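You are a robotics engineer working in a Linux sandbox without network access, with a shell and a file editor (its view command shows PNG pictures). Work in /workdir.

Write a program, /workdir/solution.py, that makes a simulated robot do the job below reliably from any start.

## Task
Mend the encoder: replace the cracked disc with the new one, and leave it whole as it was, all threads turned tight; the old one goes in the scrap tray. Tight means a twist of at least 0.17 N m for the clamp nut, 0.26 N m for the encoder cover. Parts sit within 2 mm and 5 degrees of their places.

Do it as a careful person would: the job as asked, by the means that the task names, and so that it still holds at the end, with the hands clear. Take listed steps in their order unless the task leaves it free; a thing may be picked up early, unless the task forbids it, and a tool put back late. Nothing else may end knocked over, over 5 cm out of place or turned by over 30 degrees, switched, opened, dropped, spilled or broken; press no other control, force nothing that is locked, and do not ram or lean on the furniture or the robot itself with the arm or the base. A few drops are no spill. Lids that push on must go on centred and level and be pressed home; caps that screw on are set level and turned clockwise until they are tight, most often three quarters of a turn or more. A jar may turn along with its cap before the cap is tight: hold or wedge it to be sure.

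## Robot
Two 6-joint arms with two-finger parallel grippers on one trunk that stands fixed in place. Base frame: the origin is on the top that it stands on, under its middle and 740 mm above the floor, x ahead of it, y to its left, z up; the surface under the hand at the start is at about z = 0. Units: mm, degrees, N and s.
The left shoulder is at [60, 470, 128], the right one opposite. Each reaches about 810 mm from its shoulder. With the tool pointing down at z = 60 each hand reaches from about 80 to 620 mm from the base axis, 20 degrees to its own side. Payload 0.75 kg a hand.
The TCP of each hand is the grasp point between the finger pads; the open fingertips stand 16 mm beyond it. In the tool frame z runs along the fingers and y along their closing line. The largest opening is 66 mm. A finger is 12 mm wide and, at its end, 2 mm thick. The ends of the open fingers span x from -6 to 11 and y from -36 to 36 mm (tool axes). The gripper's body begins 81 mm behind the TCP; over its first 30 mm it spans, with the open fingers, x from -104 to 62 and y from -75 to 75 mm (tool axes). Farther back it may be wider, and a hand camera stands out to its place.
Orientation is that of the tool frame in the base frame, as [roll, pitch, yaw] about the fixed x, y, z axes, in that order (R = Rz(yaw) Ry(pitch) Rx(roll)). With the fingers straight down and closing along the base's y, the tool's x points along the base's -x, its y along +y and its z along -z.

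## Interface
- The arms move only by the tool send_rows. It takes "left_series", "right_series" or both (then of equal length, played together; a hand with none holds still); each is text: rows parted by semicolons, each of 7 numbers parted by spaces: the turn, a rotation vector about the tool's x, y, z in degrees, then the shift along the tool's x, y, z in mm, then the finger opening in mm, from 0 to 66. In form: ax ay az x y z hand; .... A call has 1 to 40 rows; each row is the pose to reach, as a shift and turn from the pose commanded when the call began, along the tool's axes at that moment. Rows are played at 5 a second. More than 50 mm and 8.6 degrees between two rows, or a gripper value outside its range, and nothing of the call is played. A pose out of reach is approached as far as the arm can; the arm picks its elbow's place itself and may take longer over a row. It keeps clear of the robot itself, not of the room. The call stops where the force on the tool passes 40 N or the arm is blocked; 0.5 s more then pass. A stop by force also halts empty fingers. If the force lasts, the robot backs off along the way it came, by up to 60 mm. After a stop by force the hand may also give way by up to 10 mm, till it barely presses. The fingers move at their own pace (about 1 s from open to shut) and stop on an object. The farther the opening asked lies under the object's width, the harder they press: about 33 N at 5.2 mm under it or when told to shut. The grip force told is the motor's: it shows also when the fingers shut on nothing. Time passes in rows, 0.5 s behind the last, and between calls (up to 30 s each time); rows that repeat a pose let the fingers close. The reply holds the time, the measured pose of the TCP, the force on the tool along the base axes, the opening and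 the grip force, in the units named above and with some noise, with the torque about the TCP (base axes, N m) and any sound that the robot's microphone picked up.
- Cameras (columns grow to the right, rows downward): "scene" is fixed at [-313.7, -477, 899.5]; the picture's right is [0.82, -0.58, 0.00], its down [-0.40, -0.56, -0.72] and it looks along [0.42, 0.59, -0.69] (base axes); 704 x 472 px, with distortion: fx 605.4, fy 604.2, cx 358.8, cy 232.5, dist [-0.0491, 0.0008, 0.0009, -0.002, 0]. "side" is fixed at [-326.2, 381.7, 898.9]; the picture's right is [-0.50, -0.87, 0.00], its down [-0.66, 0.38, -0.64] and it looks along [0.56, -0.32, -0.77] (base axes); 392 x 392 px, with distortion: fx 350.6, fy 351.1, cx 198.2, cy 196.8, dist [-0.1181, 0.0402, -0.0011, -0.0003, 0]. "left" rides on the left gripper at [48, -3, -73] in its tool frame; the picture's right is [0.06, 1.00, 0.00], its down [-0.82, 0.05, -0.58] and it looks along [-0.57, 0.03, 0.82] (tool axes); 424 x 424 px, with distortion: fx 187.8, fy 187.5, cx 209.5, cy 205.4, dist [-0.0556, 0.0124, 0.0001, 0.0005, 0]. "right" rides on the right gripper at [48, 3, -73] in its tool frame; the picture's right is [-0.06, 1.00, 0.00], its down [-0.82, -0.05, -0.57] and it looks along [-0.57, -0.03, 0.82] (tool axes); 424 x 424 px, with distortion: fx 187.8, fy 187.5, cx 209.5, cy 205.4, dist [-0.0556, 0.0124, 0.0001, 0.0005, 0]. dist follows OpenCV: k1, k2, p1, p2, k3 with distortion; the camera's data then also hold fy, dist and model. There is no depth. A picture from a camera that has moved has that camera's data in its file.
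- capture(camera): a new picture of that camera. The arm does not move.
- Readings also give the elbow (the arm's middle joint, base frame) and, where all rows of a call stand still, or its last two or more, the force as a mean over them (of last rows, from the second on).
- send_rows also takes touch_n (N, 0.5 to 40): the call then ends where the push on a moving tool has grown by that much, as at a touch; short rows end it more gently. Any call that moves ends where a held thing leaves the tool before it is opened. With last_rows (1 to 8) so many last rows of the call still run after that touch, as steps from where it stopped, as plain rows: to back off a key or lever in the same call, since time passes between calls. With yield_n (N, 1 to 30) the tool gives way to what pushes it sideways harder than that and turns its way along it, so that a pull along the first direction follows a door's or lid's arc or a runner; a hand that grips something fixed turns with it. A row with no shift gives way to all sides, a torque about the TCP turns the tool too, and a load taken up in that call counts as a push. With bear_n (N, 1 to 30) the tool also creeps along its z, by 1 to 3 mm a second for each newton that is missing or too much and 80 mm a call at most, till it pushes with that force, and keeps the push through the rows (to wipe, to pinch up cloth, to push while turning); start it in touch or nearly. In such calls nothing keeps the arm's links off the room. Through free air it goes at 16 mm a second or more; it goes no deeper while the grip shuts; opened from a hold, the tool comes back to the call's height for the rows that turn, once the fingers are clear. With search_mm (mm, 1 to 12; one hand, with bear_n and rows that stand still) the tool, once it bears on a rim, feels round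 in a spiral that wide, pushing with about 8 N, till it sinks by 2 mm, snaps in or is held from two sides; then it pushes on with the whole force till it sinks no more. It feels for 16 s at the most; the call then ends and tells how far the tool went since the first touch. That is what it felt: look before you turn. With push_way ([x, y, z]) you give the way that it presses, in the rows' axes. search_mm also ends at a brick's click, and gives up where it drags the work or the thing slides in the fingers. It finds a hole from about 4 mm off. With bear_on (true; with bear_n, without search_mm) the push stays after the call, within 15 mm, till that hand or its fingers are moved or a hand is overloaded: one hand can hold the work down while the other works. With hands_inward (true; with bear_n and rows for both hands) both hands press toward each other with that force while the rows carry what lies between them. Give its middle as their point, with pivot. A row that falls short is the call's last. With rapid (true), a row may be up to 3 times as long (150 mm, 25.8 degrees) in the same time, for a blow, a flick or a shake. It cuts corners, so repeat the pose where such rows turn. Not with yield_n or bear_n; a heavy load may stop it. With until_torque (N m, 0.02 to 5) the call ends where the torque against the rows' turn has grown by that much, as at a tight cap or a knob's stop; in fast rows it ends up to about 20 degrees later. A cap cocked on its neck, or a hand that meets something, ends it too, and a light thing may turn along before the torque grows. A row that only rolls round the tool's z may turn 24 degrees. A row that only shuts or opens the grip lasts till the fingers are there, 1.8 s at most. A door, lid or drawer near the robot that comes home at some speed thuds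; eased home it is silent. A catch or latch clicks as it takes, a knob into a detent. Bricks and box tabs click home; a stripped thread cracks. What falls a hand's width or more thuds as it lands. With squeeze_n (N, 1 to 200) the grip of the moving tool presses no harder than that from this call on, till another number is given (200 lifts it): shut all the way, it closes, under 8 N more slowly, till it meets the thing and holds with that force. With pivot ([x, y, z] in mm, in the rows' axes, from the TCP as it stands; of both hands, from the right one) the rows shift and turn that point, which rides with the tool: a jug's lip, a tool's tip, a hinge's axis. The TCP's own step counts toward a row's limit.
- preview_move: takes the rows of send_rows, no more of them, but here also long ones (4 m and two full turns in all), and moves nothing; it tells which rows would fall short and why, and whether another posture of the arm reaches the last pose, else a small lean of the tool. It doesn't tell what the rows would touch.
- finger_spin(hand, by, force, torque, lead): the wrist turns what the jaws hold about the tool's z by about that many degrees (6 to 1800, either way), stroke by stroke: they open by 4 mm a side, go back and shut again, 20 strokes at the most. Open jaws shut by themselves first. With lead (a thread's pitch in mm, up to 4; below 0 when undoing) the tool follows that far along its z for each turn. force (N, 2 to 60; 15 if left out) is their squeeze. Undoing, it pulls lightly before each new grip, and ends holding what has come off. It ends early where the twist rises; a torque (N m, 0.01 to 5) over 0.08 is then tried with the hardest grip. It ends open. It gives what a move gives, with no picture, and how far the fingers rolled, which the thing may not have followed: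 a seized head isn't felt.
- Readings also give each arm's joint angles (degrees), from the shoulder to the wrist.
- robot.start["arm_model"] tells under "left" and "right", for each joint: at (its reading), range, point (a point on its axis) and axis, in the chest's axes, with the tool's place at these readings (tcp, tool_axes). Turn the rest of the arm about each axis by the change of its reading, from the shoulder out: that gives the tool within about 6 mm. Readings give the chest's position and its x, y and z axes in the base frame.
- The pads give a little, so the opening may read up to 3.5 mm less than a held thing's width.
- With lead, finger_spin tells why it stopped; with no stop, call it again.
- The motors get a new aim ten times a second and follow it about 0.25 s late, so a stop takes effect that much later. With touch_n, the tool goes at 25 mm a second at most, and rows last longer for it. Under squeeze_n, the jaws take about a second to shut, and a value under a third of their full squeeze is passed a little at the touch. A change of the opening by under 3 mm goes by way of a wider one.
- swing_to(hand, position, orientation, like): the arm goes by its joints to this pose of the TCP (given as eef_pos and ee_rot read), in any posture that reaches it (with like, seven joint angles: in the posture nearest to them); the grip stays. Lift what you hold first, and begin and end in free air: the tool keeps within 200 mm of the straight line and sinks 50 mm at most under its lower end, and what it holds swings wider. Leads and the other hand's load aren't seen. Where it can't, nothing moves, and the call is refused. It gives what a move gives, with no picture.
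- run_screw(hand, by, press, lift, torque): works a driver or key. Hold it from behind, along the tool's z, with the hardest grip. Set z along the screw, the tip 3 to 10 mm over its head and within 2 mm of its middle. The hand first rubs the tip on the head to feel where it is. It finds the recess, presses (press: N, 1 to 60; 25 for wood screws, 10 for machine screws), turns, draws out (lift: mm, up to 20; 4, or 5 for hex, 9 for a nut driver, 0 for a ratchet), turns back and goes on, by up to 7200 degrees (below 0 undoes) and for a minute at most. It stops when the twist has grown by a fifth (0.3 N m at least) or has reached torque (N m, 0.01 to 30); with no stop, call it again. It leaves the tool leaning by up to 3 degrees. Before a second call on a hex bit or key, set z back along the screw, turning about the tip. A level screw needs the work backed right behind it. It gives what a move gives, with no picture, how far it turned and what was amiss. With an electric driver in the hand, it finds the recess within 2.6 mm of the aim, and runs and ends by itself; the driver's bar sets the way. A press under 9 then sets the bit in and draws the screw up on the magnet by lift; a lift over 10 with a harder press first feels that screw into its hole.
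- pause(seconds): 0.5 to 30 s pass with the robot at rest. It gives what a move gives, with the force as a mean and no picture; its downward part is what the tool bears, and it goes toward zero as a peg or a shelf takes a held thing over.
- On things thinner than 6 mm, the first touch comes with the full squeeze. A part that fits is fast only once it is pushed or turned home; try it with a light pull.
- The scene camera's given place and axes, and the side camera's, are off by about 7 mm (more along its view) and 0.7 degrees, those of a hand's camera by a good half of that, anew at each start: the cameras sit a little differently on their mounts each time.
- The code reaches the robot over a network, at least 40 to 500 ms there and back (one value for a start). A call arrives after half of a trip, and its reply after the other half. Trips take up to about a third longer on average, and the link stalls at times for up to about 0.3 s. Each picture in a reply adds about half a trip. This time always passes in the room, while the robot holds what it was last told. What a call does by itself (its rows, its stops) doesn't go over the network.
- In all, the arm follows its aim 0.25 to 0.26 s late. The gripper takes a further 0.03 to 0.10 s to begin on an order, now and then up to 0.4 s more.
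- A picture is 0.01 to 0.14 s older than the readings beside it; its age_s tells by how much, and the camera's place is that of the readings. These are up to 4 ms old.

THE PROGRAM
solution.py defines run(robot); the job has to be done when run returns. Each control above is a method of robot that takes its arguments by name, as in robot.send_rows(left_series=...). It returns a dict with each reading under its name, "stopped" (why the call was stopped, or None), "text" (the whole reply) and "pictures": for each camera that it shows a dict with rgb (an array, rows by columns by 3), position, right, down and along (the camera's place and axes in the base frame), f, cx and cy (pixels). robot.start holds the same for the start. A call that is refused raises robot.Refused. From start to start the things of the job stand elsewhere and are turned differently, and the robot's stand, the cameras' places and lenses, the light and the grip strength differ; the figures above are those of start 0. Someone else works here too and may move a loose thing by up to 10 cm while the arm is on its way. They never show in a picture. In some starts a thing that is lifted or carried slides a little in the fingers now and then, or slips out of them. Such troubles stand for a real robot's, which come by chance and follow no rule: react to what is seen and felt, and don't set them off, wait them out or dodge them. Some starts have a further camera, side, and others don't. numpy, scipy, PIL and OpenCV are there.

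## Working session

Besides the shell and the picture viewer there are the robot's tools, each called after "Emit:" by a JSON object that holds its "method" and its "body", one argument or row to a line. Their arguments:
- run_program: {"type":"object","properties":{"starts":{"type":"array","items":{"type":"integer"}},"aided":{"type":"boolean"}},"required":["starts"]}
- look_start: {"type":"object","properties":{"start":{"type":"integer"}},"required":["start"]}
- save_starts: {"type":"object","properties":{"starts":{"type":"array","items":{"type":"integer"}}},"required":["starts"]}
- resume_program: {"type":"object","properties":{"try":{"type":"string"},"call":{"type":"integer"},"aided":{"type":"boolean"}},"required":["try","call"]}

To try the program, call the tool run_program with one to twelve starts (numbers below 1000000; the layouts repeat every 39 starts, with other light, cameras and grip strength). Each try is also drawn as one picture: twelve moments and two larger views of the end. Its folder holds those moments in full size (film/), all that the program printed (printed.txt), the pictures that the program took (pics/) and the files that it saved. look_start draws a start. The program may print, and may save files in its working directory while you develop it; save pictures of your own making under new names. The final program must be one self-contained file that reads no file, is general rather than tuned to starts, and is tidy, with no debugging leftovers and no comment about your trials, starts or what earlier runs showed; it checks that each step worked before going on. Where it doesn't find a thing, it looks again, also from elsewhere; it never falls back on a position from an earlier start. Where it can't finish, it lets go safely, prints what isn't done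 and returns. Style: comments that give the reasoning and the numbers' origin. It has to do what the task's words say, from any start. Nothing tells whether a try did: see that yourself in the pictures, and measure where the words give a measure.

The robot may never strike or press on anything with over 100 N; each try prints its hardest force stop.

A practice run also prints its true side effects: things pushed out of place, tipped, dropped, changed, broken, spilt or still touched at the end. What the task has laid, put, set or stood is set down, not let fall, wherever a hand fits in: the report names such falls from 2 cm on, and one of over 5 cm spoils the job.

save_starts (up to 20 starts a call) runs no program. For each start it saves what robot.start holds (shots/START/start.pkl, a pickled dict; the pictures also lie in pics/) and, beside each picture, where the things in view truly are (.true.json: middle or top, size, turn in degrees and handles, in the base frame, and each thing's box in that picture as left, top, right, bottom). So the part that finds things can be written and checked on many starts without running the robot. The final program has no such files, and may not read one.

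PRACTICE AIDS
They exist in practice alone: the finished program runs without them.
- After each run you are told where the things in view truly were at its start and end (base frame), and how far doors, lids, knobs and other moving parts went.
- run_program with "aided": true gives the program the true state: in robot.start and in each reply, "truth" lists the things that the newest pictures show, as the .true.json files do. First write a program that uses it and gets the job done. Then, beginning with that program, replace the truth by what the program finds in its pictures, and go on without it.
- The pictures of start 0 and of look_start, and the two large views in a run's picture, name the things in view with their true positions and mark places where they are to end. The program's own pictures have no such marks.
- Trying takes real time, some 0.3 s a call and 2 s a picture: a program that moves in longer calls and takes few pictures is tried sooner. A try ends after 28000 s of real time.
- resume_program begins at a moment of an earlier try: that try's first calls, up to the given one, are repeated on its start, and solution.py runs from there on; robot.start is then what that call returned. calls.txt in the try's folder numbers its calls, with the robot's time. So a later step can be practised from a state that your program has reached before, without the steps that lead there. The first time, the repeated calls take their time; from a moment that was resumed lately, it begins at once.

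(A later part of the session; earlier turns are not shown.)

```bash
cd /workdir; cat src/3_vision.py src/4_table.py
```

```text
# ------------------------------------------------------ poses from pictures

class View:
    """A picture with its camera. `pose` is the camera's, and may be bettered."""

    def __init__(self, picture):
        rgb = np.asarray(picture["rgb"], np.float32)
        # The exposure differs, so the bulk of the picture is brought to one level.
        self.rgb = rgb * (150 / max(float(np.percentile(rgb.mean(2), 65)), 30))
        self.layers = [cv2.GaussianBlur(layer, (0, 0), 0.6) for layer in
                       (self.rgb.mean(2), self.rgb[..., 0] - self.rgb[..., 2])]
        self.focal = np.array([picture["f"], picture.get("fy", picture["f"])])
        self.centre = np.array([picture["cx"], picture["cy"]])
        self.dist = picture.get("dist", (0, 0, 0, 0, 0))
        axes = np.array([picture["right"], picture["down"], picture["along"]]).T
        self.pose = pose(picture["position"], Rotation.from_matrix(axes).as_matrix())
        self.open = np.zeros(rgb.shape[:2], np.float32)  # 1 where the room shows
        self.open[3:-3, 3:-3] = 1

    def project(self, points):
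        local = (points - self.pose[:3, 3]) @ self.pose[:3, :3]
        # Far outside the picture the lens formula folds back, hence the clip.
        x, y = (np.clip(local[..., k] / np.maximum(local[..., 2], 1e-3), -2, 2) for k in (0, 1))
        k1, k2, p1, p2, k3 = self.dist
        r2 = x * x + y * y
        scale = 1 + r2 * (k1 + r2 * (k2 + r2 * k3))
        return np.stack([x * scale + 2 * p1 * x * y + p2 * (r2 + 2 * x * x),
                         y * scale + p1 * (r2 + 2 * y * y) + 2 * p2 * x * y],
                        -1) * self.focal + self.centre

    def pixel_size(self, frame):
        return norm(frame[:3, 3] - self.pose[:3, 3]) / self.focal[0]

    def mask(self, shape, frame):
        """Blank out what a round thing hides."""
        circle = rotation(np.outer(np.arange(0, 360, 15), (0, 0, 1)))[:, :, 0]
        for radius, foot, top in shape.solids:
            ends = np.vstack([(radius + 2) * circle + (0, 0, z) for z in (foot, top)])
            pixels = np.int32(self.project(apply(frame, ends)))
            cv2.fillConvexPoly(self.open, cv2.convexHull(pixels), 0)

    def mask_fingers(self, tool, opening):
        """Blank out a wedge from each fingertip to the picture's border."""
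        for corners in finger_corners(opening):
            wedge = self.project(apply(tool, corners))
            wedge[0] += 20 * (wedge[0] - wedge[1])
            wedge[4] += 20 * (wedge[4] - wedge[3])
            wedge = [np.round(wedge).astype(np.int32)]
            cv2.fillPoly(self.open, wedge, 0)
            cv2.polylines(self.open, wedge, True, 0, 6)


def sample(image, pixels):
    """The image at an array of pixels, which OpenCV takes in rows of limited length."""
    count = pixels.size // 2
    rows = np.resize(np.float32(pixels), (count // 256 + 1, 256, 2))
    values = cv2.remap(image, rows, None, cv2.INTER_LINEAR, borderMode=cv2.BORDER_REPLICATE)
    return values.reshape(-1, *image.shape[2:])[:count].reshape(pixels.shape[:-1] + image.shape[2:])


def sample_layers(view, edges, pixels):
    """Each edge point's own layer at its pixels (points x ... x 2)."""
    values = np.zeros(pixels.shape[:-1])
    for number, layer in enumerate(view.layers):
        own = edges[:, 9] == number
        if own.any():
            values[own] = sample(layer, pixels[own])
    return values


def signed(fall, edges):
    return np.where(edges[:, 10:] == 0, abs(fall), fall * edges[:, 10:])


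def seen_edges(view, shape, frame, covered_by, gap):
    """The outline in sight, `gap` pixels apart, with its pixels and normals."""
    eye = view.pose[:3, 3]
    edges = shape.outline(apply(inv(frame), eye), gap * view.pixel_size(frame))
    for other, at in covered_by:
        edges = edges[~other.hides(apply(inv(at) @ frame, edges[:, :3]), apply(inv(at), eye), 1.5)]
    pixels, along, outward = (view.project(apply(frame, edges[:, :3] + nudge))
                              for nudge in (0, 0.1 * edges[:, 3:6], 0.1 * edges[:, 6:9]))
    normals = unit(along - pixels)[:, ::-1] * (1, -1)
    normals[((outward - pixels) * normals).sum(1) < 0] *= -1
    return edges, pixels, normals


def scan(view, shape, frame, span, axes, covered_by):
    """Shift the shape over a grid of +-span along axes, to where most edges show."""
    edges, _, normals = seen_edges(view, shape, frame, covered_by, 5)
    if len(edges) < 8:
        return frame
    # Steps of 1.3 pixels cannot jump an edge; a shift along z shows less.
    steps = 1.3 * view.pixel_size(frame) * np.array([1, 1, 2.5])
    lines = [step * np.arange(-(far // step), far // step + 1) for far, step in zip(span, steps)]
    shifts = np.stack(np.meshgrid(*lines), -1).reshape(-1, 3) @ axes.T
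    pixels = view.project(apply(frame, edges[:, :3])[:, None] + shifts)
    across = 1.5 * normals[:, None]
    fall = np.maximum(signed(sample_layers(view, edges, pixels - across)
                             - sample_layers(view, edges, pixels + across), edges), 0)
    # Each point's say levels off, so a few hard edges don't outvote the rest.
    score = (fall / (fall + 25) * sample(view.open, pixels)).sum(0)
    return shift(*shifts[score.argmax()]) @ frame


def nearest_edges(view, edges, pixels, normals, reach):
    """How far along its normal each point finds an edge, and how strong a one."""
    offsets = np.arange(-reach - 1.5, reach + 1.6, 0.5)
    # Averaging along the edge blurs the disc's slits into one dark band.
    beside = np.array([-1.5, -0.5, 0.5, 1.5])[:, None] * (normals[:, ::-1] * (1, -1))[:, None]
    lines = pixels[:, None] + offsets[:, None] * normals[:, None]
    profile = sample_layers(view, edges, lines[:, :, None] + beside[:, None]).mean(2)
    fall = signed(profile[:, :-4] - profile[:, 4:], edges)
    before, here, after, offsets = fall[:, :-2], fall[:, 1:-1], fall[:, 2:], offsets[3:-3]
    strength = np.where((here >= before) & (here > after), np.maximum(here, 0), 0)
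    best = np.arange(len(edges)), (strength ** 0.5 * (1 - 0.4 * (offsets / reach) ** 2)).argmax(1)
    # The top of the parabola through three samples gives fractions of a pixel.
    fine = 0.25 * (before - after) / np.minimum(before - 2 * here + after, -1e-6)
    return offsets[best[1]] + np.clip(fine[best], -0.25, 0.25), strength[best]


def refine(view, shape, frame, expected, doubt, axes, covered_by):
    """Pull the outline onto the picture's edges, held to the expected pose.

    Returns the pose, and the share of the outline that then lies on an edge.
    """
    hold = np.array(doubt, float) ** -2
    for reach in 4, 3, 2, 2, 1.5:
        edges, pixels, normals = seen_edges(view, shape, frame, covered_by, 2.4)
        shown = sample(view.open, pixels) > 0.5 if len(edges) else np.zeros(0, bool)
        if shown.sum() < 20:
            return frame, 0.0
        edges, pixels, normals = edges[shown], pixels[shown], normals[shown]
        offsets, strength = nearest_edges(view, edges, pixels, normals, reach)
        found = pixels + offsets[:, None] * normals
        for step in range(4):
            points = apply(frame, edges[:, :3])
            pixels = view.project(points)
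            miss = ((found - pixels) * normals).sum(1)
            by_shift = np.stack([((view.project(points + 0.1 * axis) - pixels) * normals).sum(1)
                                 for axis in axes.T], 1) / 0.1
            by_turn = np.radians(np.cross((points - frame[:3, 3]) @ axes, by_shift))
            slope = np.c_[by_shift, by_turn]
            # Faint edges may be grain, and far ones some other thing's.
            tolerance = max(0.4, 0.3 * reach * 0.8 ** step)
            weight = 2 * np.clip((strength - 5) / 25, 0, 1) / (1 + (miss / tolerance) ** 2) ** 2
            astray = np.r_[(expected[:3, 3] - frame[:3, 3]) @ axes,
                           rotvec(expected[:3, :3] @ frame[:3, :3].T) @ axes]
            change = np.linalg.solve(slope.T @ (slope * weight[:, None]) + np.diag(hold),
                                     slope.T @ (weight * miss) + hold * astray)
            frame = pose(frame[:3, 3] + axes @ change[:3],
                         rotation(axes @ change[3:]) @ frame[:3, :3])
    return frame, float(np.mean((abs(miss) < 0.8) & (strength > 8)))


def locate(view, shape, guesses, span, doubt, axes=np.eye(3), covered_by=()):
    """The best fit from any of the guesses, the first being the expected pose.

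    `span` is how far to search and `doubt` how unsure that pose is (three
    shifts, three turns), both along `axes`. Returns the pose and its match.
    """
    return max((refine(view, shape, scan(view, shape, guess, span, axes, covered_by),
                       guesses[0], doubt, axes, covered_by) for guess in guesses),
               key=lambda fit: fit[1])


def looks_warm(view, part, frame):
    """Whether rings on the part are coloured. Glare may bleach all the nut's face, but not its bore."""
    radii, z = (part.width * np.array([0.1, 0.35]), part.waist) if part.threaded else ([17], 3)
    pixels = view.project(np.array([apply(frame @ turn(z=angle), (radius, 0, z))
                                    for radius in radii for angle in range(0, 360, 10)]))
    light, warm = (sample(layer, pixels) for layer in view.layers)
    return np.percentile(warm / (light + 10), 85) > 0.42


# ----------------------------------------------------- the table from above

CELL = 2.0  # of a map that covers the left arm's reach
GRID = np.stack(np.meshgrid(np.arange(-120, 500, CELL), np.arange(-260, 540, CELL)), -1)
LEAFLET_WIDTH = 420  # an A3 sheet, which leans back by half its height


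def from_above(view, image, height):
    """The image laid onto the map at this height, and where that is seen."""
    pixels = view.project(np.dstack([GRID, np.full(GRID.shape[:2], height)]))
    return sample(image, pixels), sample(view.open, pixels) > 0.99


def edge_field(view, layer, height):
    """On the map, the way in which a layer rises; about 1 long at any edge."""
    flat, seen = from_above(view, view.layers[layer], height)
    slope = np.dstack([cv2.Sobel(flat, -1, 1, 0), cv2.Sobel(flat, -1, 0, 1)]) / 8
    return slope * seen[..., None] / (norm(slope, axis=2, keepdims=True) + 6), seen


def offsets_within(radius):
    """The offsets (mm) of the cells of a filter that reaches this far."""
    line = CELL * np.arange(-(radius // CELL), radius // CELL + 1)
    return np.stack(np.meshgrid(line, line), -1)


def correlate(image, kernel):
    return cv2.filter2D(np.float32(image), -1, np.float32(kernel), borderType=cv2.BORDER_CONSTANT)


def peaks(score, count):
    """The best places on a map, 30 mm or more apart, as (score, place)."""
    score, found = score.copy(), []
    for _ in range(count):
        best = np.unravel_index(score.argmax(), score.shape)
        found.append((score[best], GRID[best]))
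        score[norm(GRID - GRID[best], axis=2) < 30] = -np.inf
    return found


def ring_votes(view, shape, table):
    """For each cell, how well the shape's rings show if it stands there."""
    votes = 0
    for radius, z, layer, sign in shape.rings:
        if sign and z > 0:  # a ring on its very foot is hidden from above
            field, _ = edge_field(view, layer, table + z)
            offsets = offsets_within(radius + 4)
            ring = np.exp(-((norm(offsets, axis=2) - radius) / CELL) ** 2)
            kernel = -sign * unit(offsets) * (ring / ring.sum())[..., None]
            votes += sum(correlate(field[..., k], kernel[..., k]) for k in (0, 1))
    return votes / sum(z > 0 for _, z, *_ in shape.rings)


def find_leaflet(views, table):
    """The middle of the leaflet's foot, x away from the robot; None if unseen.

    Its foot is the one long edge on the table with white on the far side.
    """
    fields, seen = zip(*(edge_field(view, LIGHT, table) for view in views))
    field = sum(fields) / np.maximum(sum(seen), 1)[..., None]
    offsets, lines = offsets_within(LEAFLET_WIDTH / 2), []
    for angle in np.arange(-40, 41, 1.5):
        axes = rotation((0, 0, angle))[:2, :2]
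        line = np.exp(-(offsets @ axes[:, 0] / 4) ** 2)
        score, place = peaks(correlate(field @ axes[:, 0], line / line.sum())
                             * (GRID[..., 0] > 100), 1)[0]
        lines.append((score, shift(*place, table) @ turn(z=angle)))
    score, foot = max(lines, key=lambda line: line[0])
    return foot if score > 0.12 else None


def find_colour(views, test, height, radius):
    """The middle of the round patch that passes a colour test, or None."""
    total = count = 0
    for view in views:
        rgb, seen = from_above(view, view.rgb, height)
        total, count = total + seen * np.where(test(*rgb.transpose(2, 0, 1)), 1, -1), count + seen
    # The colour counts for within the radius and against around it, so that the
    # rim decides when the middle is hidden. Hidden cells have no say.
    distance = norm(offsets_within(1.6 * radius), axis=2) / radius
    inner = np.clip(4 * (1 - distance), 0, 1)
    outer = np.clip(4 * (distance - 1), 0, 1) * (distance < 1.6)
    vote = total / np.maximum(count, 1)
    filled = correlate(np.maximum(vote, 0), inner / inner.sum())
    score, place = peaks(np.where(filled > 0.15, correlate(vote, inner - 0.5 * outer), -np.inf), 1)[0]
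    return place if np.isfinite(score) else None


def is_red(r, g, b):
    """The tray. The orange of the cover and of its pictures has more green than blue."""
    return (r > 1.7 * g + 10) & (g - b < 0.15 * (r - b))


def is_blue(r, g, b):
    return b > 1.35 * r + 15


def bare_table(views, table):
    """The cells that some view shows as plain grey, with no edge on them."""
    bare = np.zeros(GRID.shape[:2], bool)
    for view in views:
        rgb, seen = from_above(view, cv2.GaussianBlur(view.rgb, (0, 0), 1), table)
        light = rgb.mean(2) + 1
        slope = np.hypot(cv2.Sobel(light, -1, 1, 0), cv2.Sobel(light, -1, 0, 1)) / 8
        plain = seen & (slope < 0.025 * light)
        tint = rgb / light[..., None]
        # The light colours the grey: take it from the palest plain cells.
        paleness = norm(tint - 1, axis=2)
        grey = plain & (paleness <= np.percentile(paleness[plain], 30))
        bare |= (plain & (norm(tint - np.median(tint[grey], 0), axis=2) < 0.1)
                 & (light > 0.55 * np.median(light[grey])))
    return bare
```

```bash
cd /workdir; cat src/5_arm.py
```

```text
# --------------------------------------------------------------------- arm

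JOINTS = [0, 1, 3, 4, 5, 6]  # the third of the seven readings is no joint
# Friction lets each joint rest this far behind its command, as measured with
# small moves to and fro: up to 4 mm at the tool, each way.
PLAY = np.array([0.3, 0.52, 0.48, 0.12, 0.17, 0.3])
TRAVEL_HEIGHT = 170  # the open hand and the smaller parts pass 35 mm over the closed encoder
TRAVEL_REACH = 500   # farther out, the tool can't point down at that height
MAST_ROOM = 155      # the hand swings 110 mm wide; the mast, at the origin, takes 28
FLIP = turn(x=180)   # from a part's axes to those of a tool that points down on it


def off_mast(place, room=MAST_ROOM):
    """A place on the table's plane, pushed out from the mast if it lies too near."""
    return place * max(1, room / norm(place))


class Arm:
    """The left arm, moved to true poses in spite of friction and wrong readings."""

    def __init__(self, robot):
        self.robot = robot
        start, model = robot.start, robot.start["arm_model"]["left"]
        chest = pose(start["chest position"], np.array(start["chest axes"]).T)
        self.pivots = apply(chest, model["point"])[JOINTS]
        self.axes = unit(np.array(model["axis"])[JOINTS] @ chest[:3, :3].T)
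        self.limits = np.array(model["range"])[JOINTS]
        self.base = self.pivots[0, :2]
        self.first_joints = np.array(model["at"])[JOINTS]
        self.first_pose = read_pose(start, "left")
        self.joints = self.first_joints.copy()  # as read
        self.offsets = np.zeros(6)              # true less read
        self.slack = np.zeros(6)                # commanded less read
        self.told_mount = inv(self.first_pose) @ View(start["pictures"]["left"]).pose
        self.mount = self.told_mount            # the camera in tool axes
        self.opening = 66.0                     # as commanded
        self.width = start["left_gripper_width"]
        self.push = 0.0                         # N, upward on the tool
        self.holding = None

    def forward(self, joints):
        """The tool's pose, and its change (mm, degrees) per degree of each joint."""
        chain, axes, pivots = np.eye(4), [], []
        for axis, pivot, turned in zip(self.axes, self.pivots,
                                       rotation(self.axes * (joints - self.first_joints)[:, None])):
            axes.append(chain[:3, :3] @ axis)
            pivots.append(apply(chain, pivot))
            chain = chain @ pose(pivot - turned @ pivot, turned)
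        tool = chain @ self.first_pose
        return tool, np.c_[np.radians(np.cross(axes, tool[:3, 3] - pivots)), axes].T

    def inverse(self, goal, joints):
        """Newton's steps from these joints to the goal; None if it isn't reached."""
        for _ in range(40):
            tool, slope = self.forward(joints)
            miss = np.r_[goal[:3, 3] - tool[:3, 3], rotvec(goal[:3, :3] @ tool[:3, :3].T)]
            if abs(miss).max() < 0.01:
                return joints
            step = np.linalg.lstsq(slope, miss, rcond=1e-4)[0]
            joints = joints + step / max(1, abs(step).max() / 20)
        return None

    def solve(self, goal):
        """The readings at which the tool truly is at the goal, or None."""
        bearing = heading(goal[:2, 3] - self.base)
        roll = (heading(goal[:2, 0]) - bearing) % 360 - 180
        # Start from the usual posture: elbow up, tool down.
        joints = self.inverse(goal, np.array([-bearing, 0, 100, 0, 80, roll]))
        if joints is None:
            return None
        joints = joints - self.offsets
        inside = (joints > self.limits[:, 0] + 2) & (joints < self.limits[:, 1] - 2)
        return joints if inside.all() else None

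    @property
    def tool(self):
        return self.forward(self.joints + self.offsets)[0]

    @property
    def roll_now(self):
        return self.joints[5] + self.offsets[5]

    def facing(self, frame, roll):
        """The upright frame, spun so that a tool over it has its wrist at `roll`."""
        return untwisted(frame, turn(z=heading(frame[:2, 3] - self.base) + 180 + roll))

    def note(self, reading, near, asked=0.0):
        """Take in a pose reading; what was asked for and not done is slack.

        The pose is read more finely than the joints, which only tell the posture.
        """
        joints = self.inverse(reading, near)
        if joints is None:
            raise Trouble("the arm's reading fits no posture")
        self.slack = np.clip(self.slack + asked - (joints - self.joints), -PLAY, PLAY)
        self.joints = joints

    def send(self, series, asked=0.0, **stops):
        reply = self.robot.send_rows(left_series=series, **stops)
        self.note(read_pose(reply, "left"), np.array(reply["left_joint angles"])[JOINTS], asked)
        self.width, self.push = reply["left_gripper_width"], reply["left_contact_force"][2]
        # The pads give by up to 3.5 mm; anything less is no longer the part.
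        if self.holding and self.width < self.holding.width - 5:
            part, self.holding = self.holding, None
            raise Slipped(f"the {part.name} slipped out of the fingers")
        return reply

    def path(self, start, end, shares):
        """Joints at these shares of a way that arcs round the arm's base, clear of the mast."""
        ends = [self.forward(joints + self.offsets)[0][:3, 3] for joints in (start, end)]
        polar = np.array([(norm(p[:2] - self.base), heading(p[:2] - self.base), p[2],
                           min(norm(p[:2]), MAST_ROOM)) for p in ends])
        path = []
        for share in shares:
            rough = start + share * (end - start) + self.offsets
            radius, bearing, z, room = polar[0] + share * (polar[1] - polar[0])
            place = off_mast(self.base + radius * rotation((0, 0, bearing))[:2, 0], room)
            exact = self.inverse(pose((*place, z), self.forward(rough)[0][:3, :3]), rough)
            path.append((rough if exact is None else exact) - self.offsets)
        return path

    def go(self, goal, pace=30, **stops):
        """One move, of up to `pace` mm a row. Returns why it stopped, if it did."""
        end = self.solve(goal)
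        if end is None:
            raise Trouble("the arm can't reach there")
        between = inv(self.tool) @ goal
        # Easing in and out makes the fastest row 1.5 times the mean one.
        count = min(38, 1 + int(1.5 * max(norm(between[:3, 3]) / pace,
                                          abs(end - self.joints)[[0, 3, 4, 5]].sum() / 7)))
        shares = np.arange(1, count + 1) / count
        if not stops:
            shares = shares ** 2 * (3 - 2 * shares)
        # Each joint's command leads by its play, on the side it moves to. The
        # lead builds up over the first tenth of a degree, so noise doesn't flip it.
        start = self.joints + self.slack
        last, slack, commands = self.joints, self.slack, []
        for joints in self.path(self.joints, end, shares):
            last, slack = joints, np.clip(slack + 8 * (joints - last), -PLAY, PLAY)
            commands.append(joints + slack)
        back = inv(self.forward(start)[0])
        steps = [back @ self.forward(command)[0] for command in commands]
        # Two rows of rest let the arm catch up before the reading.
        return self.send(as_series(steps + 2 * steps[-1:], self.opening),
                         commands[-1] - start, **stops)["stopped"]

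    def move(self, goal, within=6.0):
        """Move through free air, and again until the tool is within so many mm.

        The joints stick and slip, so each try ends about 1 mm off, at random.
        """
        for _ in range(10):
            miss = inv(goal) @ self.tool
            if (norm(miss[:2, 3]) < within and abs(miss[2, 3]) < within + 0.7
                    and tilt(miss) < 1.2 and abs(heading(miss[:, 0])) < 5):
                break
            stopped = self.go(goal)
            # In free air, friction shows as an upward push of 5 N at most.
            if stopped or self.push > 15 or norm(goal[:3, 3] - self.tool[:3, 3]) > 25:
                raise Trouble(f"the arm was held up: {stopped or 'something is in its way'}")

    def lower(self, goal, beyond=0.0):
        """Creep to the goal and so far below it, or to a touch on the way there."""
        touch = 8
        for _ in range(8):
            before = self.tool[2, 3]
            if not self.go(shift(z=-beyond) @ goal, pace=4, touch_n=touch):
                return
            # Friction alone can pass for a touch. Then the next try gets on; far out,
            # where friction shows as up to 10 N, it may need a higher mark for that.
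            stalled = before - self.tool[2, 3] < 1
            if stalled and (touch > 8 or self.tool[2, 3] - goal[2, 3] < 5):
                return
            touch = 14 if stalled else 8

    def feel_down(self):
        """Bear on with 8 N, circling by up to 3 mm, till the held part sinks no more."""
        self.send(as_series(2 * [np.eye(4)], self.opening), bear_n=8, search_mm=3)
        self.slack = np.zeros(6)

    def overhead(self, tool):
        """The nearest pose at the height for travel where the wrist can roll freely."""
        place = tool[:2, 3]
        for _ in range(3):
            out = off_mast(place) - self.base
            place = self.base + out * min(1, TRAVEL_REACH / norm(out))
        # The cover hangs lowest, and may slide by 20 mm more before it is lost.
        height = TRAVEL_HEIGHT + 20 * (self.holding is COVER)
        return pose((*place, max(tool[2, 3], height)), tool[:3, :3])

    def travel(self, goal):
        """Go up, across and down; a short way needs no detour."""
        end = self.solve(goal)
        if end is None:
            raise Trouble("the arm can't reach there")
        if norm(goal[:2, 3] - self.tool[:2, 3]) > 25 or abs(end[5] - self.joints[5]) > 25:
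            self.move(self.overhead(self.tool))
            if abs(end[5] - self.joints[5]) > 60:
                self.roll(end[5] - self.joints[5])
            self.move(self.overhead(goal))
        self.move(goal)

    def reaches(self, above, goal):
        """Whether the arm gets from overhead to both poses, clear of the robot itself."""
        # The goal may yet turn out to lie some mm lower, or nearer to the arm's foot.
        nearer = shift(*8 * unit(self.base - goal[:2, 3]), -4) @ goal
        stations = [self.solve(tool) for tool in
                    (self.overhead(self.tool), self.overhead(above), above, goal, nearer)]
        if any(joints is None for joints in stations):
            return False
        path = stations[:1] + self.path(*stations[:2], (0.25, 0.5, 0.75, 1)) + stations[2:]
        back = inv(self.forward(self.joints + self.slack)[0])
        series = as_series([back @ self.forward(joints)[0] for joints in path], self.opening)
        try:
            return "fall short" not in self.robot.preview_move(left_series=series)["text"]
        except self.robot.Refused:
            return False

    def roll(self, angle, rise=0.0, rest=0, **stops):
        """Turn the wrist alone; above 0 is anticlockwise as seen from above.

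        Rows of rest at the end make the reading of the torque a mean.
        """
        count = int(np.ceil(abs(angle) / 20))
        shares = np.minimum(np.arange(1, count + rest + 1) / count, 1)
        series = ";".join(f"0 0 {-angle * share:.3f} 0 0 {-rise * share:.3f} {self.opening}"
                          for share in shares)
        asked = np.linalg.lstsq(self.forward(self.joints)[1], [0, 0, rise, 0, 0, 0], rcond=1e-4)[0]
        return self.send(series, asked + (0, 0, 0, 0, 0, angle), **stops)

    def open(self, opening):
        self.holding, self.opening = None, opening
        self.send(as_series(2 * [np.eye(4)], opening))

    def close_on(self, part):
        """Shut with the full grip, and check that what is held is as wide as the part."""
        self.opening = 0.0
        for _ in range(2):  # the gripper now and then starts late
            self.send(as_series(3 * [np.eye(4)], 0))
            if self.width < part.width + 1.5:
                break
        if not -4 < self.width - part.width < 2.5:
            raise Trouble(f"the fingers missed the {part.name}")
        self.holding = part

    def look(self):
        """A picture of the hand camera, with the joints at which it was taken."""
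        view = View(self.robot.capture(camera="left")["pictures"]["left"])
        self.note(view.pose @ inv(self.told_mount), self.joints)
        view.joints = self.joints
        view.pose = self.tool @ self.mount
        view.mask_fingers(self.tool, self.width)
        return view

    def find_mount(self):
        """Find how the camera sits on the hand, from the fingers in its pictures.

        It is told to about 4 mm and 0.4 degrees, and far worse along its view. With
        wide and with narrow jaws, the fingers stand against different backgrounds.
        """
        fits, axes = [], self.told_mount[:3, :3]
        guesses = [shift(*far * axes[:, 2]) for far in (0, -20, 20)]
        for opening in 40, 66:
            self.open(opening)
            view = View(self.robot.capture(camera="left")["pictures"]["left"])
            view.pose = self.told_mount
            fits.append(locate(view, finger_shape(self.width), guesses, (11, 11, 10),
                               (4, 4, 9, 0.4, 0.4, 0.4), axes))
        good = [tool for tool, match in fits if match > 0.75]
        if good:
            mean = pose(np.mean([tool[:3, 3] for tool in good], 0),
                        rotation(np.mean([rotvec(tool[:3, :3]) for tool in good], 0)))
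            self.mount = inv(mean) @ self.told_mount
        return bool(good)

    def calibrate(self, sightings):
        """Fit the joints' offsets to views of the encoder; returns its pose.

        A sighting is the joints as read and the encoder's pose in the camera.
        The encoder stands level, on the table, and the same for every view.
        """
        def stand(values):
            return shift(*values[6:9]) @ turn(z=values[9])

        def misses(values):
            result = []
            for joints, seen in sightings:
                camera = self.forward(joints + values[:6])[0] @ self.mount
                miss = inv(stand(values)) @ camera @ seen
                # A fit is good to about 1/300 of its distance and 0.3 degrees.
                result += [apply(miss, (0, 0, 60)) - (0, 0, 60), rotvec(miss[:3, :3])]
                result[-2:] = result[-2] * 300 / norm(seen[:3, 3]), result[-1] / 0.3
            # The tool is read 2 to 6 degrees wrong, mostly at the light wrist joints.
            return np.concatenate(result + [values[:6] / (1, 1, 1, 2, 2, 4), values[8:9] / 3])

        joints, seen = sightings[-1]
        first = self.forward(joints + self.offsets)[0] @ self.mount @ seen
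        values = least_squares(misses, np.r_[self.offsets, first[:3, 3], heading(first[:, 0])],
                               loss="soft_l1").x
        self.offsets = values[:6]
        return stand(values)


def park_right_arm(robot):
    """Move the right hand to its own side, if it hangs over the left one's work."""
    for _ in range(3):
        reply = robot.pause(seconds=0.5)
        tool = read_pose(reply, "right")
        if tool[1, 3] < -250:
            return
        # Stretched across, it can only rise as it draws in toward its shoulder.
        places = np.linspace(tool[:3, 3], (230, -380, 300), 25)[1:]
        steps = [inv(tool) @ pose(place, tool[:3, :3]) for place in places]
        robot.send_rows(right_series=as_series(steps, np.clip(reply["right_gripper_width"], 0, 66)))
    raise Trouble("the right arm doesn't get out of the way")
```

```bash
cd /workdir; cat src/6_scene.py
```

```text
# ------------------------------------------------------------------- scene

# Places (radius, bearing) round the arm's base from which the hand camera sees
# all the table that the arm reaches; the fingertips pass over the leaflet.
LOOKOUTS = (180, -45), (180, -100), (320, -80), (440, -72)
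LOOKOUT_HEIGHT = 295
HOVER = 45  # over a grip, the fingertips then clear the part by 20 mm or more
GOOD_MATCH = 0.5  # true fits have 0.7 or more of their outline on edges, false ones 0.3
FAIR_MATCH = 0.38  # enough where the place is known, or a nearer look will decide
SURE_MATCH = 0.85  # no other pose need be tried


def hand_points(opening):
    """Points on the fingers, the rail, the motor and the camera, in tool axes."""
    fingers = [(x, side * (opening / 2 + bulge), z) for side in (-1, 1)
               for z, bulge, *edges in ((15.5, 2, -2, 8), (0, 10, -8, 11), (-20, 17, -15, 15),
                                        (-40, 25, -22, 19), (-60, 32, -28, 23)) for x in edges]
    rail = [(x, y, -81) for x in (-30, 30) for y in range(-75, 76, 25)]
    motor = [(x, y, z) for x in (-104, -80, -55) for y in (-25, 0, 25) for z in (-81, -135)]
    camera = [(x, y, -58) for x in (40, 62) for y in (-22, 0, 22)]
    return np.array(fingers + rail + motor + camera, float)


def nominal_hold(part):
    """A part's pose in tool axes. What is to be turned lies on the wrist's axis."""
    return shift(0 if part.threaded else PAD_MIDDLE, 0, part.grip) @ FLIP


def swung(part, hold, angle):
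    """The hold, with the part swung round the line between the pads."""
    waist = pose(apply(hold, (0, 0, part.waist)))
    return waist @ turn(y=angle) @ inv(waist) @ hold


def swing_of(hold):
    return np.degrees(np.arctan2(-hold[0, 2], -hold[2, 2]))


class Scene:
    """Where things are, and the looking that keeps this true."""

    def __init__(self, arm):
        self.arm = arm
        self.stand = None    # the encoder as the arm was calibrated on it
        self.encoder = None  # the encoder as last seen from close by
        self.leaflet = self.tray = self.carrier = self.bare = None
        self.fitted = {part: part.seat for part in (OLD_DISC, NUT, COVER)}  # heights
        self.lying = {}      # the poses of loose parts
        self.gripped = None  # the held part's pose in tool axes when the fingers shut,
        self.in_hand = None  # and as last seen

    @property
    def table(self):
        return self.stand[2, 3]

    def over(self, place, height, roll=0):
        return self.arm.facing(shift(*place, height), roll) @ FLIP

    def lookouts(self, roll=0):
        return [self.over(self.arm.base + radius * rotation((0, 0, bearing))[:2, 0],
                          LOOKOUT_HEIGHT, roll) for radius, bearing in LOOKOUTS]

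    def look_from(self, tool):
        self.arm.travel(tool)
        return self.arm.look()

    def survey(self):
        """Find the encoder, calibrate the arm on it, and map the table."""
        arm, views, sightings = self.arm, [], []

        def sight(tool):
            view = self.look_from(tool)
            views.append(view)
            _, place = peaks(ring_votes(view, CLOSED_ENCODER, 0), 1)[0]
            # The plate is square, so a quarter turn of guesses covers all.
            guesses = [shift(*place) @ turn(z=angle) for angle in (0, -36, -18, 18, 36)]
            frame, match = locate(view, CLOSED_ENCODER, guesses, (10, 10, 20), (30, 30, 30, 5, 5, 30))
            if match > 0.6:
                sightings.append((view.joints, inv(view.pose) @ frame))

        for roll in 0, 40, -40:
            if not sightings:
                for tool in self.lookouts(roll):
                    sight(tool)
        if not sightings:
            raise Trouble("the encoder is not to be seen")
        # Close views from three sides tell the wrist's offsets apart.
        place = arm.calibrate(sightings)[:2, 3]
        for roll in 90, -30, -150:
            sight(self.over(place, TRAVEL_HEIGHT, roll))
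        self.stand = self.encoder = arm.calibrate(sightings)
        for view in views:
            view.pose = arm.forward(view.joints + arm.offsets)[0] @ arm.mount
        views = views[:-3]
        self.leaflet = find_leaflet(views, self.table)
        self.tray = find_colour(views, is_red, self.table + 14, 62)
        self.carrier = find_colour(views, is_blue, self.table + 6, 38)
        self.bare = bare_table(views, self.table)
        frame, match = max((self.spot(view, NEW_DISC) for view in views), key=lambda fit: fit[1])
        if match > FAIR_MATCH:
            self.lying[NEW_DISC] = frame

    def in_front(self, but=None):
        """The round things that may hide others, with their poses."""
        things = [(part.shape, self.encoder @ shift(z=z))
                  for part, z in self.fitted.items() if part is not but]
        if self.arm.holding not in (None, but, *self.fitted):
            things.append((self.arm.holding.shape, self.arm.tool @ self.in_hand))
        return things

    def see_encoder(self, view):
        expected = pose(self.encoder[:3, 3], self.stand[:3, :3])
        hiding = self.in_front() + [(BOARD, self.encoder)]
        frame, match = locate(view, HOUSING, [expected], (6, 6, 6), (3, 3, 3, 0.4, 0.4, 1),
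                              covered_by=hiding)
        if match < GOOD_MATCH:
            raise Trouble("the encoder doesn't show clearly")
        # Parts that sit on the axis show 0.5 mm beyond it, as seen from the camera.
        self.encoder = shift(*-0.5 * self.arm.tool[:3, 0]) @ frame

    def measure_height(self, view, part, least=GOOD_MATCH):
        """Measure how high a part sits on the encoder's axis; False if it doesn't show."""
        self.see_encoder(view)
        frame, match = locate(view, part.shape, [self.encoder @ shift(z=self.fitted[part])],
                              (1.5, 1.5, 8), (0.4, 0.4, 5, 0.5, 0.5, 0.01))
        if match > least:
            self.fitted[part] = (inv(self.encoder) @ frame)[2, 3]
        return match > least

    def see_fitted(self, view, part):
        """A fitted part's pose. If glare hides it, the housing and its last height tell."""
        self.measure_height(view, part, FAIR_MATCH)
        return self.encoder @ shift(z=self.fitted[part])

    def see_held(self, view):
        """Measure the held part's pose, for it may have slid; False if it doesn't show."""
        part, tool = self.arm.holding, self.arm.tool
        # The pads centre it and square it across their closing line, tool y. It can
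        # only slide toward their tips, and swing round the place where they press.
        changes = [(slide, swing) for slide in np.arange(0, part.height - part.grip + TIP, 9)
                   for swing in (0, -8, 8, -16, 16, -24, 24, -32, 32)[:5 if slide else 9]]
        if abs(swing_of(self.gripped)) > 30:  # too little of its outline shows to tell them apart
            del changes[1:]
        fits = []
        for slide, swing in changes:
            guess = tool @ shift(z=slide) @ swung(part, self.gripped, swing)
            frame, match = locate(view, part.shape, [guess], (5, 2, 7),
                                  (3, 1, 3, 1, 3 if swing else 1, 0.01), tool[:3, :3])
            # A round part looks much alike either way, so a change must fit clearly better.
            fits.append((match - 0.08 * bool(swing) - abs(swing) / 400 - slide / 200, frame))
        match, frame = max(fits, key=lambda fit: fit[0])
        if match > FAIR_MATCH:
            self.in_hand = inv(tool) @ frame
        return match > FAIR_MATCH

    def held_loosely(self):
        """Whether the part has slid too far for the fingers to press it home."""
        slid = apply(self.in_hand - self.gripped, (0, 0, self.arm.holding.waist))
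        return norm(slid) > 6 or abs(swing_of(self.in_hand)) > 22

    def fit_lying(self, view, part, frame, span):
        """Fit a loose part within `span` of this pose; returns the pose and its match."""
        on_side = 45 < tilt(frame) < 135
        guesses, doubt = [frame], (1, 1, 12 if on_side else 0.01)
        if not part.threaded:  # a disc may lean on something by 15 degrees
            doubt = 8, 8, 0.01
            guesses += [shift(*frame[:2, 3], self.table + 6) @ turn(z=angle) @ turn(x=11)
                        @ turn(z=-angle) for angle in range(0, 360, 60)]
        hiding = self.in_front() + [(HOUSING, self.encoder), (ARM_FOOT, shift(*self.arm.base))]
        frame, match = locate(view, replace(part.shape, plain=part.threaded), guesses, (span, span, 8),
                              (span + 4, span + 4, 4, *doubt), covered_by=hiding)
        taken = [(self.encoder[:2, 3], 64)] + [(at[:2, 3], other.radius)
                                               for other, at in self.lying.items() if other is not part]
        if (any(norm(part.middle(frame)[:2] - place) < radius for place, radius in taken)
                or looks_warm(view, part, frame) != part.warm):
            return frame, 0.0
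        # Of so many poses on its side, one may fit fairly well by chance.
        return frame, match - 0.1 * on_side

    def best_fit(self, view, part, known, places, span):
        """The best fit of a part, in its known pose or lying anyhow near these places."""
        fits = [(None, 0.0)]
        if known is not None:
            frame, match = self.fit_lying(view, part, known, 6)
            if match > SURE_MATCH:
                return frame, match
            # From above, only its bore tells which end of the nut is up: a change
            # of mind needs a clearly better fit.
            fits.append((frame, match + 0.06 * (match > GOOD_MATCH)))
        fits += [self.fit_lying(view, part, frame, span)
                 for place in places for frame in part.resting_poses(place, self.table)]
        return max(fits, key=lambda fit: fit[1])

    def see_lying(self, view, part):
        known = self.lying[part]
        frame, match = self.best_fit(view, part, known, [part.middle(known)[:2]], 6)
        if match < GOOD_MATCH:
            raise Trouble(f"the {part.name} is no longer where it was")
        self.lying[part] = frame
        if tilt(inv(known) @ frame) > 25:
            raise Trouble(f"the {part.name} doesn't lie as it seemed to")
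        return frame

    def spot(self, view, part, known=None):
        """The best fit of a part anywhere on the table in this view."""
        votes = ring_votes(view, part.shape, self.table)
        votes[self.off_table()] = -1
        for other, frame in self.lying.items():
            if other is not part:
                votes[norm(GRID - frame[:2, 3], axis=2) < other.radius] = -1
        # The rings of a toppled part vote for a place up to 2/3 of its radius off.
        return self.best_fit(view, part, known, [place for vote, place in peaks(votes, 3) if vote > 0.1],
                             0.65 * part.radius if part.rests else 6)

    def lose(self, part):
        """Give a part up for missing from the encoder; the search for it begins there."""
        self.lying[part] = self.encoder @ shift(z=self.fitted.pop(part))

    def back_on_axis(self, view, part):
        """Whether a part that slipped over the encoder has slid back onto it."""
        self.fitted[part] = part.loose
        if not self.measure_height(view, part):
            del self.fitted[part]
        return part in self.fitted

    def find(self, part):
        """Look for a loose part where it last was, and then all over the table."""
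        def leads():
            if part in self.lying:
                yield self.lying.pop(part)
            for tool in self.lookouts(0) + self.lookouts(50) + self.lookouts(-50):
                frame, match = self.spot(self.look_from(tool), part)
                if match > FAIR_MATCH:
                    yield frame

        for lead in leads():
            for roll in 0, 40:
                tool = self.arm.overhead(self.over(lead[:2, 3], 0, roll))
                view = self.look_from(tool)
                if norm(lead[:2, 3] - self.encoder[:2, 3]) < 50 and self.back_on_axis(view, part):
                    return
                frame, match = self.spot(view, part, lead)
                if match > GOOD_MATCH:
                    self.lying[part] = frame
                    return
        raise Trouble(f"the {part.name} is not to be seen")

    def find_tray(self):
        """Look at the tray past the old disc, until it shows where it is expected."""
        def leads():
            for _ in range(2):
                if self.tray is not None:
                    yield self.tray
            for bearing in -75, -90, -62:
                yield self.arm.base + 560 * rotation((0, 0, bearing))[:2, 0]
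                if self.tray is not None:
                    yield self.tray

        for place in leads():
            # The camera sees freely along the fingers; leaning out, they reach.
            view = self.look_from(self.over(place, self.table) @ turn(y=-30) @ shift(-40, 0, -210))
            if self.arm.holding:
                view.mask(self.arm.holding.shape, self.arm.tool @ self.in_hand)
            else:
                view.mask(OLD_DISC.shape, self.lying[OLD_DISC])
            self.tray = find_colour([view], is_red, self.table + 14, 62)
            if self.tray is not None and norm(self.tray - place) < 25:
                return
        raise Trouble("the scrap tray is not to be seen")

    def off_table(self):
        """The map's cells under the leaflet, the robot, and the encoder with its brass gland."""
        cells = np.dstack([GRID, np.full(GRID.shape[:2], self.table)])
        taken = self.from_leaflet(cells) < 0
        for place, radius in (self.encoder[:2, 3], 64), ((0, 0), 50), (self.arm.base, 80):
            taken |= norm(GRID - place, axis=2) < radius
        return taken

    def from_leaflet(self, points):
        """How far points are from the leaflet's face; below 0 inside it."""
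        if self.leaflet is None:
            return np.full(points.shape[:-1], np.inf)
        x, y, z = np.moveaxis(apply(inv(self.leaflet), points), -1, 0)
        # Its middle is only roughly known along its foot, hence the extra width.
        return np.maximum(0.9 * (0.5 * z - x), abs(y) - LEAFLET_WIDTH / 2 - 40)

    def obstacles(self, but):
        """Upright cylinders round all that stands about: place, radius, top."""
        things = [((0, 0), 50, 60), ((0, 0), 28, 600),                # the robot's mast
                  (self.arm.base, 105, 12), (self.arm.base, 55, 130),  # the arm's foot
                  (self.encoder[:2, 3], 64, 35), (self.encoder[:2, 3], 50, 54),  # gland, body
                  (self.encoder[:2, 3], 35, 71), (self.encoder[:2, 3], 13, 111)]  # disc, nut
        if self.carrier is not None:
            things += [(self.carrier, 39, 6), (self.carrier, 11, 22)]  # plate and peg
        if self.tray is not None and but is not OLD_DISC:
            things.append((self.tray, 82, 24))
        return things + [(frame[:2, 3], part.radius, part.height)
                         for part, frame in self.lying.items() if part is not but]

    def clearance(self, tool, part):
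        """The least gap between the hand and other things than this part."""
        local = hand_points(part.opening if self.arm.holding else self.arm.opening)
        points = apply(tool, local)
        gaps = [np.maximum(norm(points[:, :2] - place, axis=1) - radius,
                           points[:, 2] - self.table - top)
                for place, radius, top in self.obstacles(part)]
        gaps.append((abs(apply(inv(self.encoder), points)) - (PLATE, PLATE, 6)).max(1))
        # Only the fingertips are meant to come near the table, whose height is 2 mm unsure.
        over_table = points[:, 2] - self.table + np.where(local[:, 2] < 0, -8, 2)
        return np.min(gaps + [self.from_leaflet(points), np.where(over_table < 0, over_table, 99)])

    def free_places(self, part):
        """Places for a part on bare table, with room round it, near ones first."""
        free = self.bare & ~self.off_table()
        for place, radius, _ in self.obstacles(part) + [(self.encoder[:2, 3], 88, 6)]:  # the plate
            free &= norm(GRID - place, axis=2) > radius
        room = cv2.distanceTransform(np.uint8(free), cv2.DIST_L2, 5) * CELL - part.radius
        # Nearer its base or its mast the arm is in its own way; 25 mm of room
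        # is ample for the fingers and the map's errors.
        reach = norm(GRID - self.arm.base, axis=2)
        handy = (reach > 190) & (reach < 480) & (norm(GRID, axis=2) > 125) & (room > 10)
        score = (np.minimum(room, 25) + 0.1 * np.minimum(norm(GRID, axis=2), 190)
                 + 0.1 * np.minimum(reach, 230) - 0.03 * norm(GRID - self.encoder[:2, 3], axis=2))
        return [place for value, place in peaks(np.where(handy, score, -np.inf), 12)
                if np.isfinite(value)]
```

```bash
cd /workdir; ls runs | sed 's/.*_start//' | sort -n | uniq | tr '\n' ' '; echo; ls runs | sed 's/_start.*//' | uniq -c | tail -25; W=170 dev/lg.sh 042_start32 '' 2>/dev/null | head -5; cat dev/lg.sh; ls runs/042_start32
```

```text
0 1 2 3 4 5 6 7 8 9 10 11 12 13 14 15 16 17 18 19 20 21 22 23 24 25 26 27 28 29 30 31 32 33 34 35 36 37 38 
      1 020
      6 021
      1 022
      8 023
      1 024
      8 025
      8 026
      1 027
     12 028
     12 029
      1 030
      1 031
     12 032
      1 033
      1 034
      1 035
      1 036
      1 037
      1 038
      1 039
      1 040
      1 041
      1 042
      1 043
      1 044
#!/bin/bash
# lg.sh RUN FROM-PATTERN [TO-PATTERN] : condensed log
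sed -n "/$2/,/${3:-XXXXX}/p" /workdir/runs/$1/log.txt | sed -e 's/ 0\.000/ 0/g' -e 's/stopped in row/STOP/' -e 's/(left hand): the force on the tool/force/' -e 's/\/send n/ n/' | cut -c1-${W:-220}
calls.txt
dbg.pkl
film
film.png
log.txt
pics
printed.txt
solution.py
```

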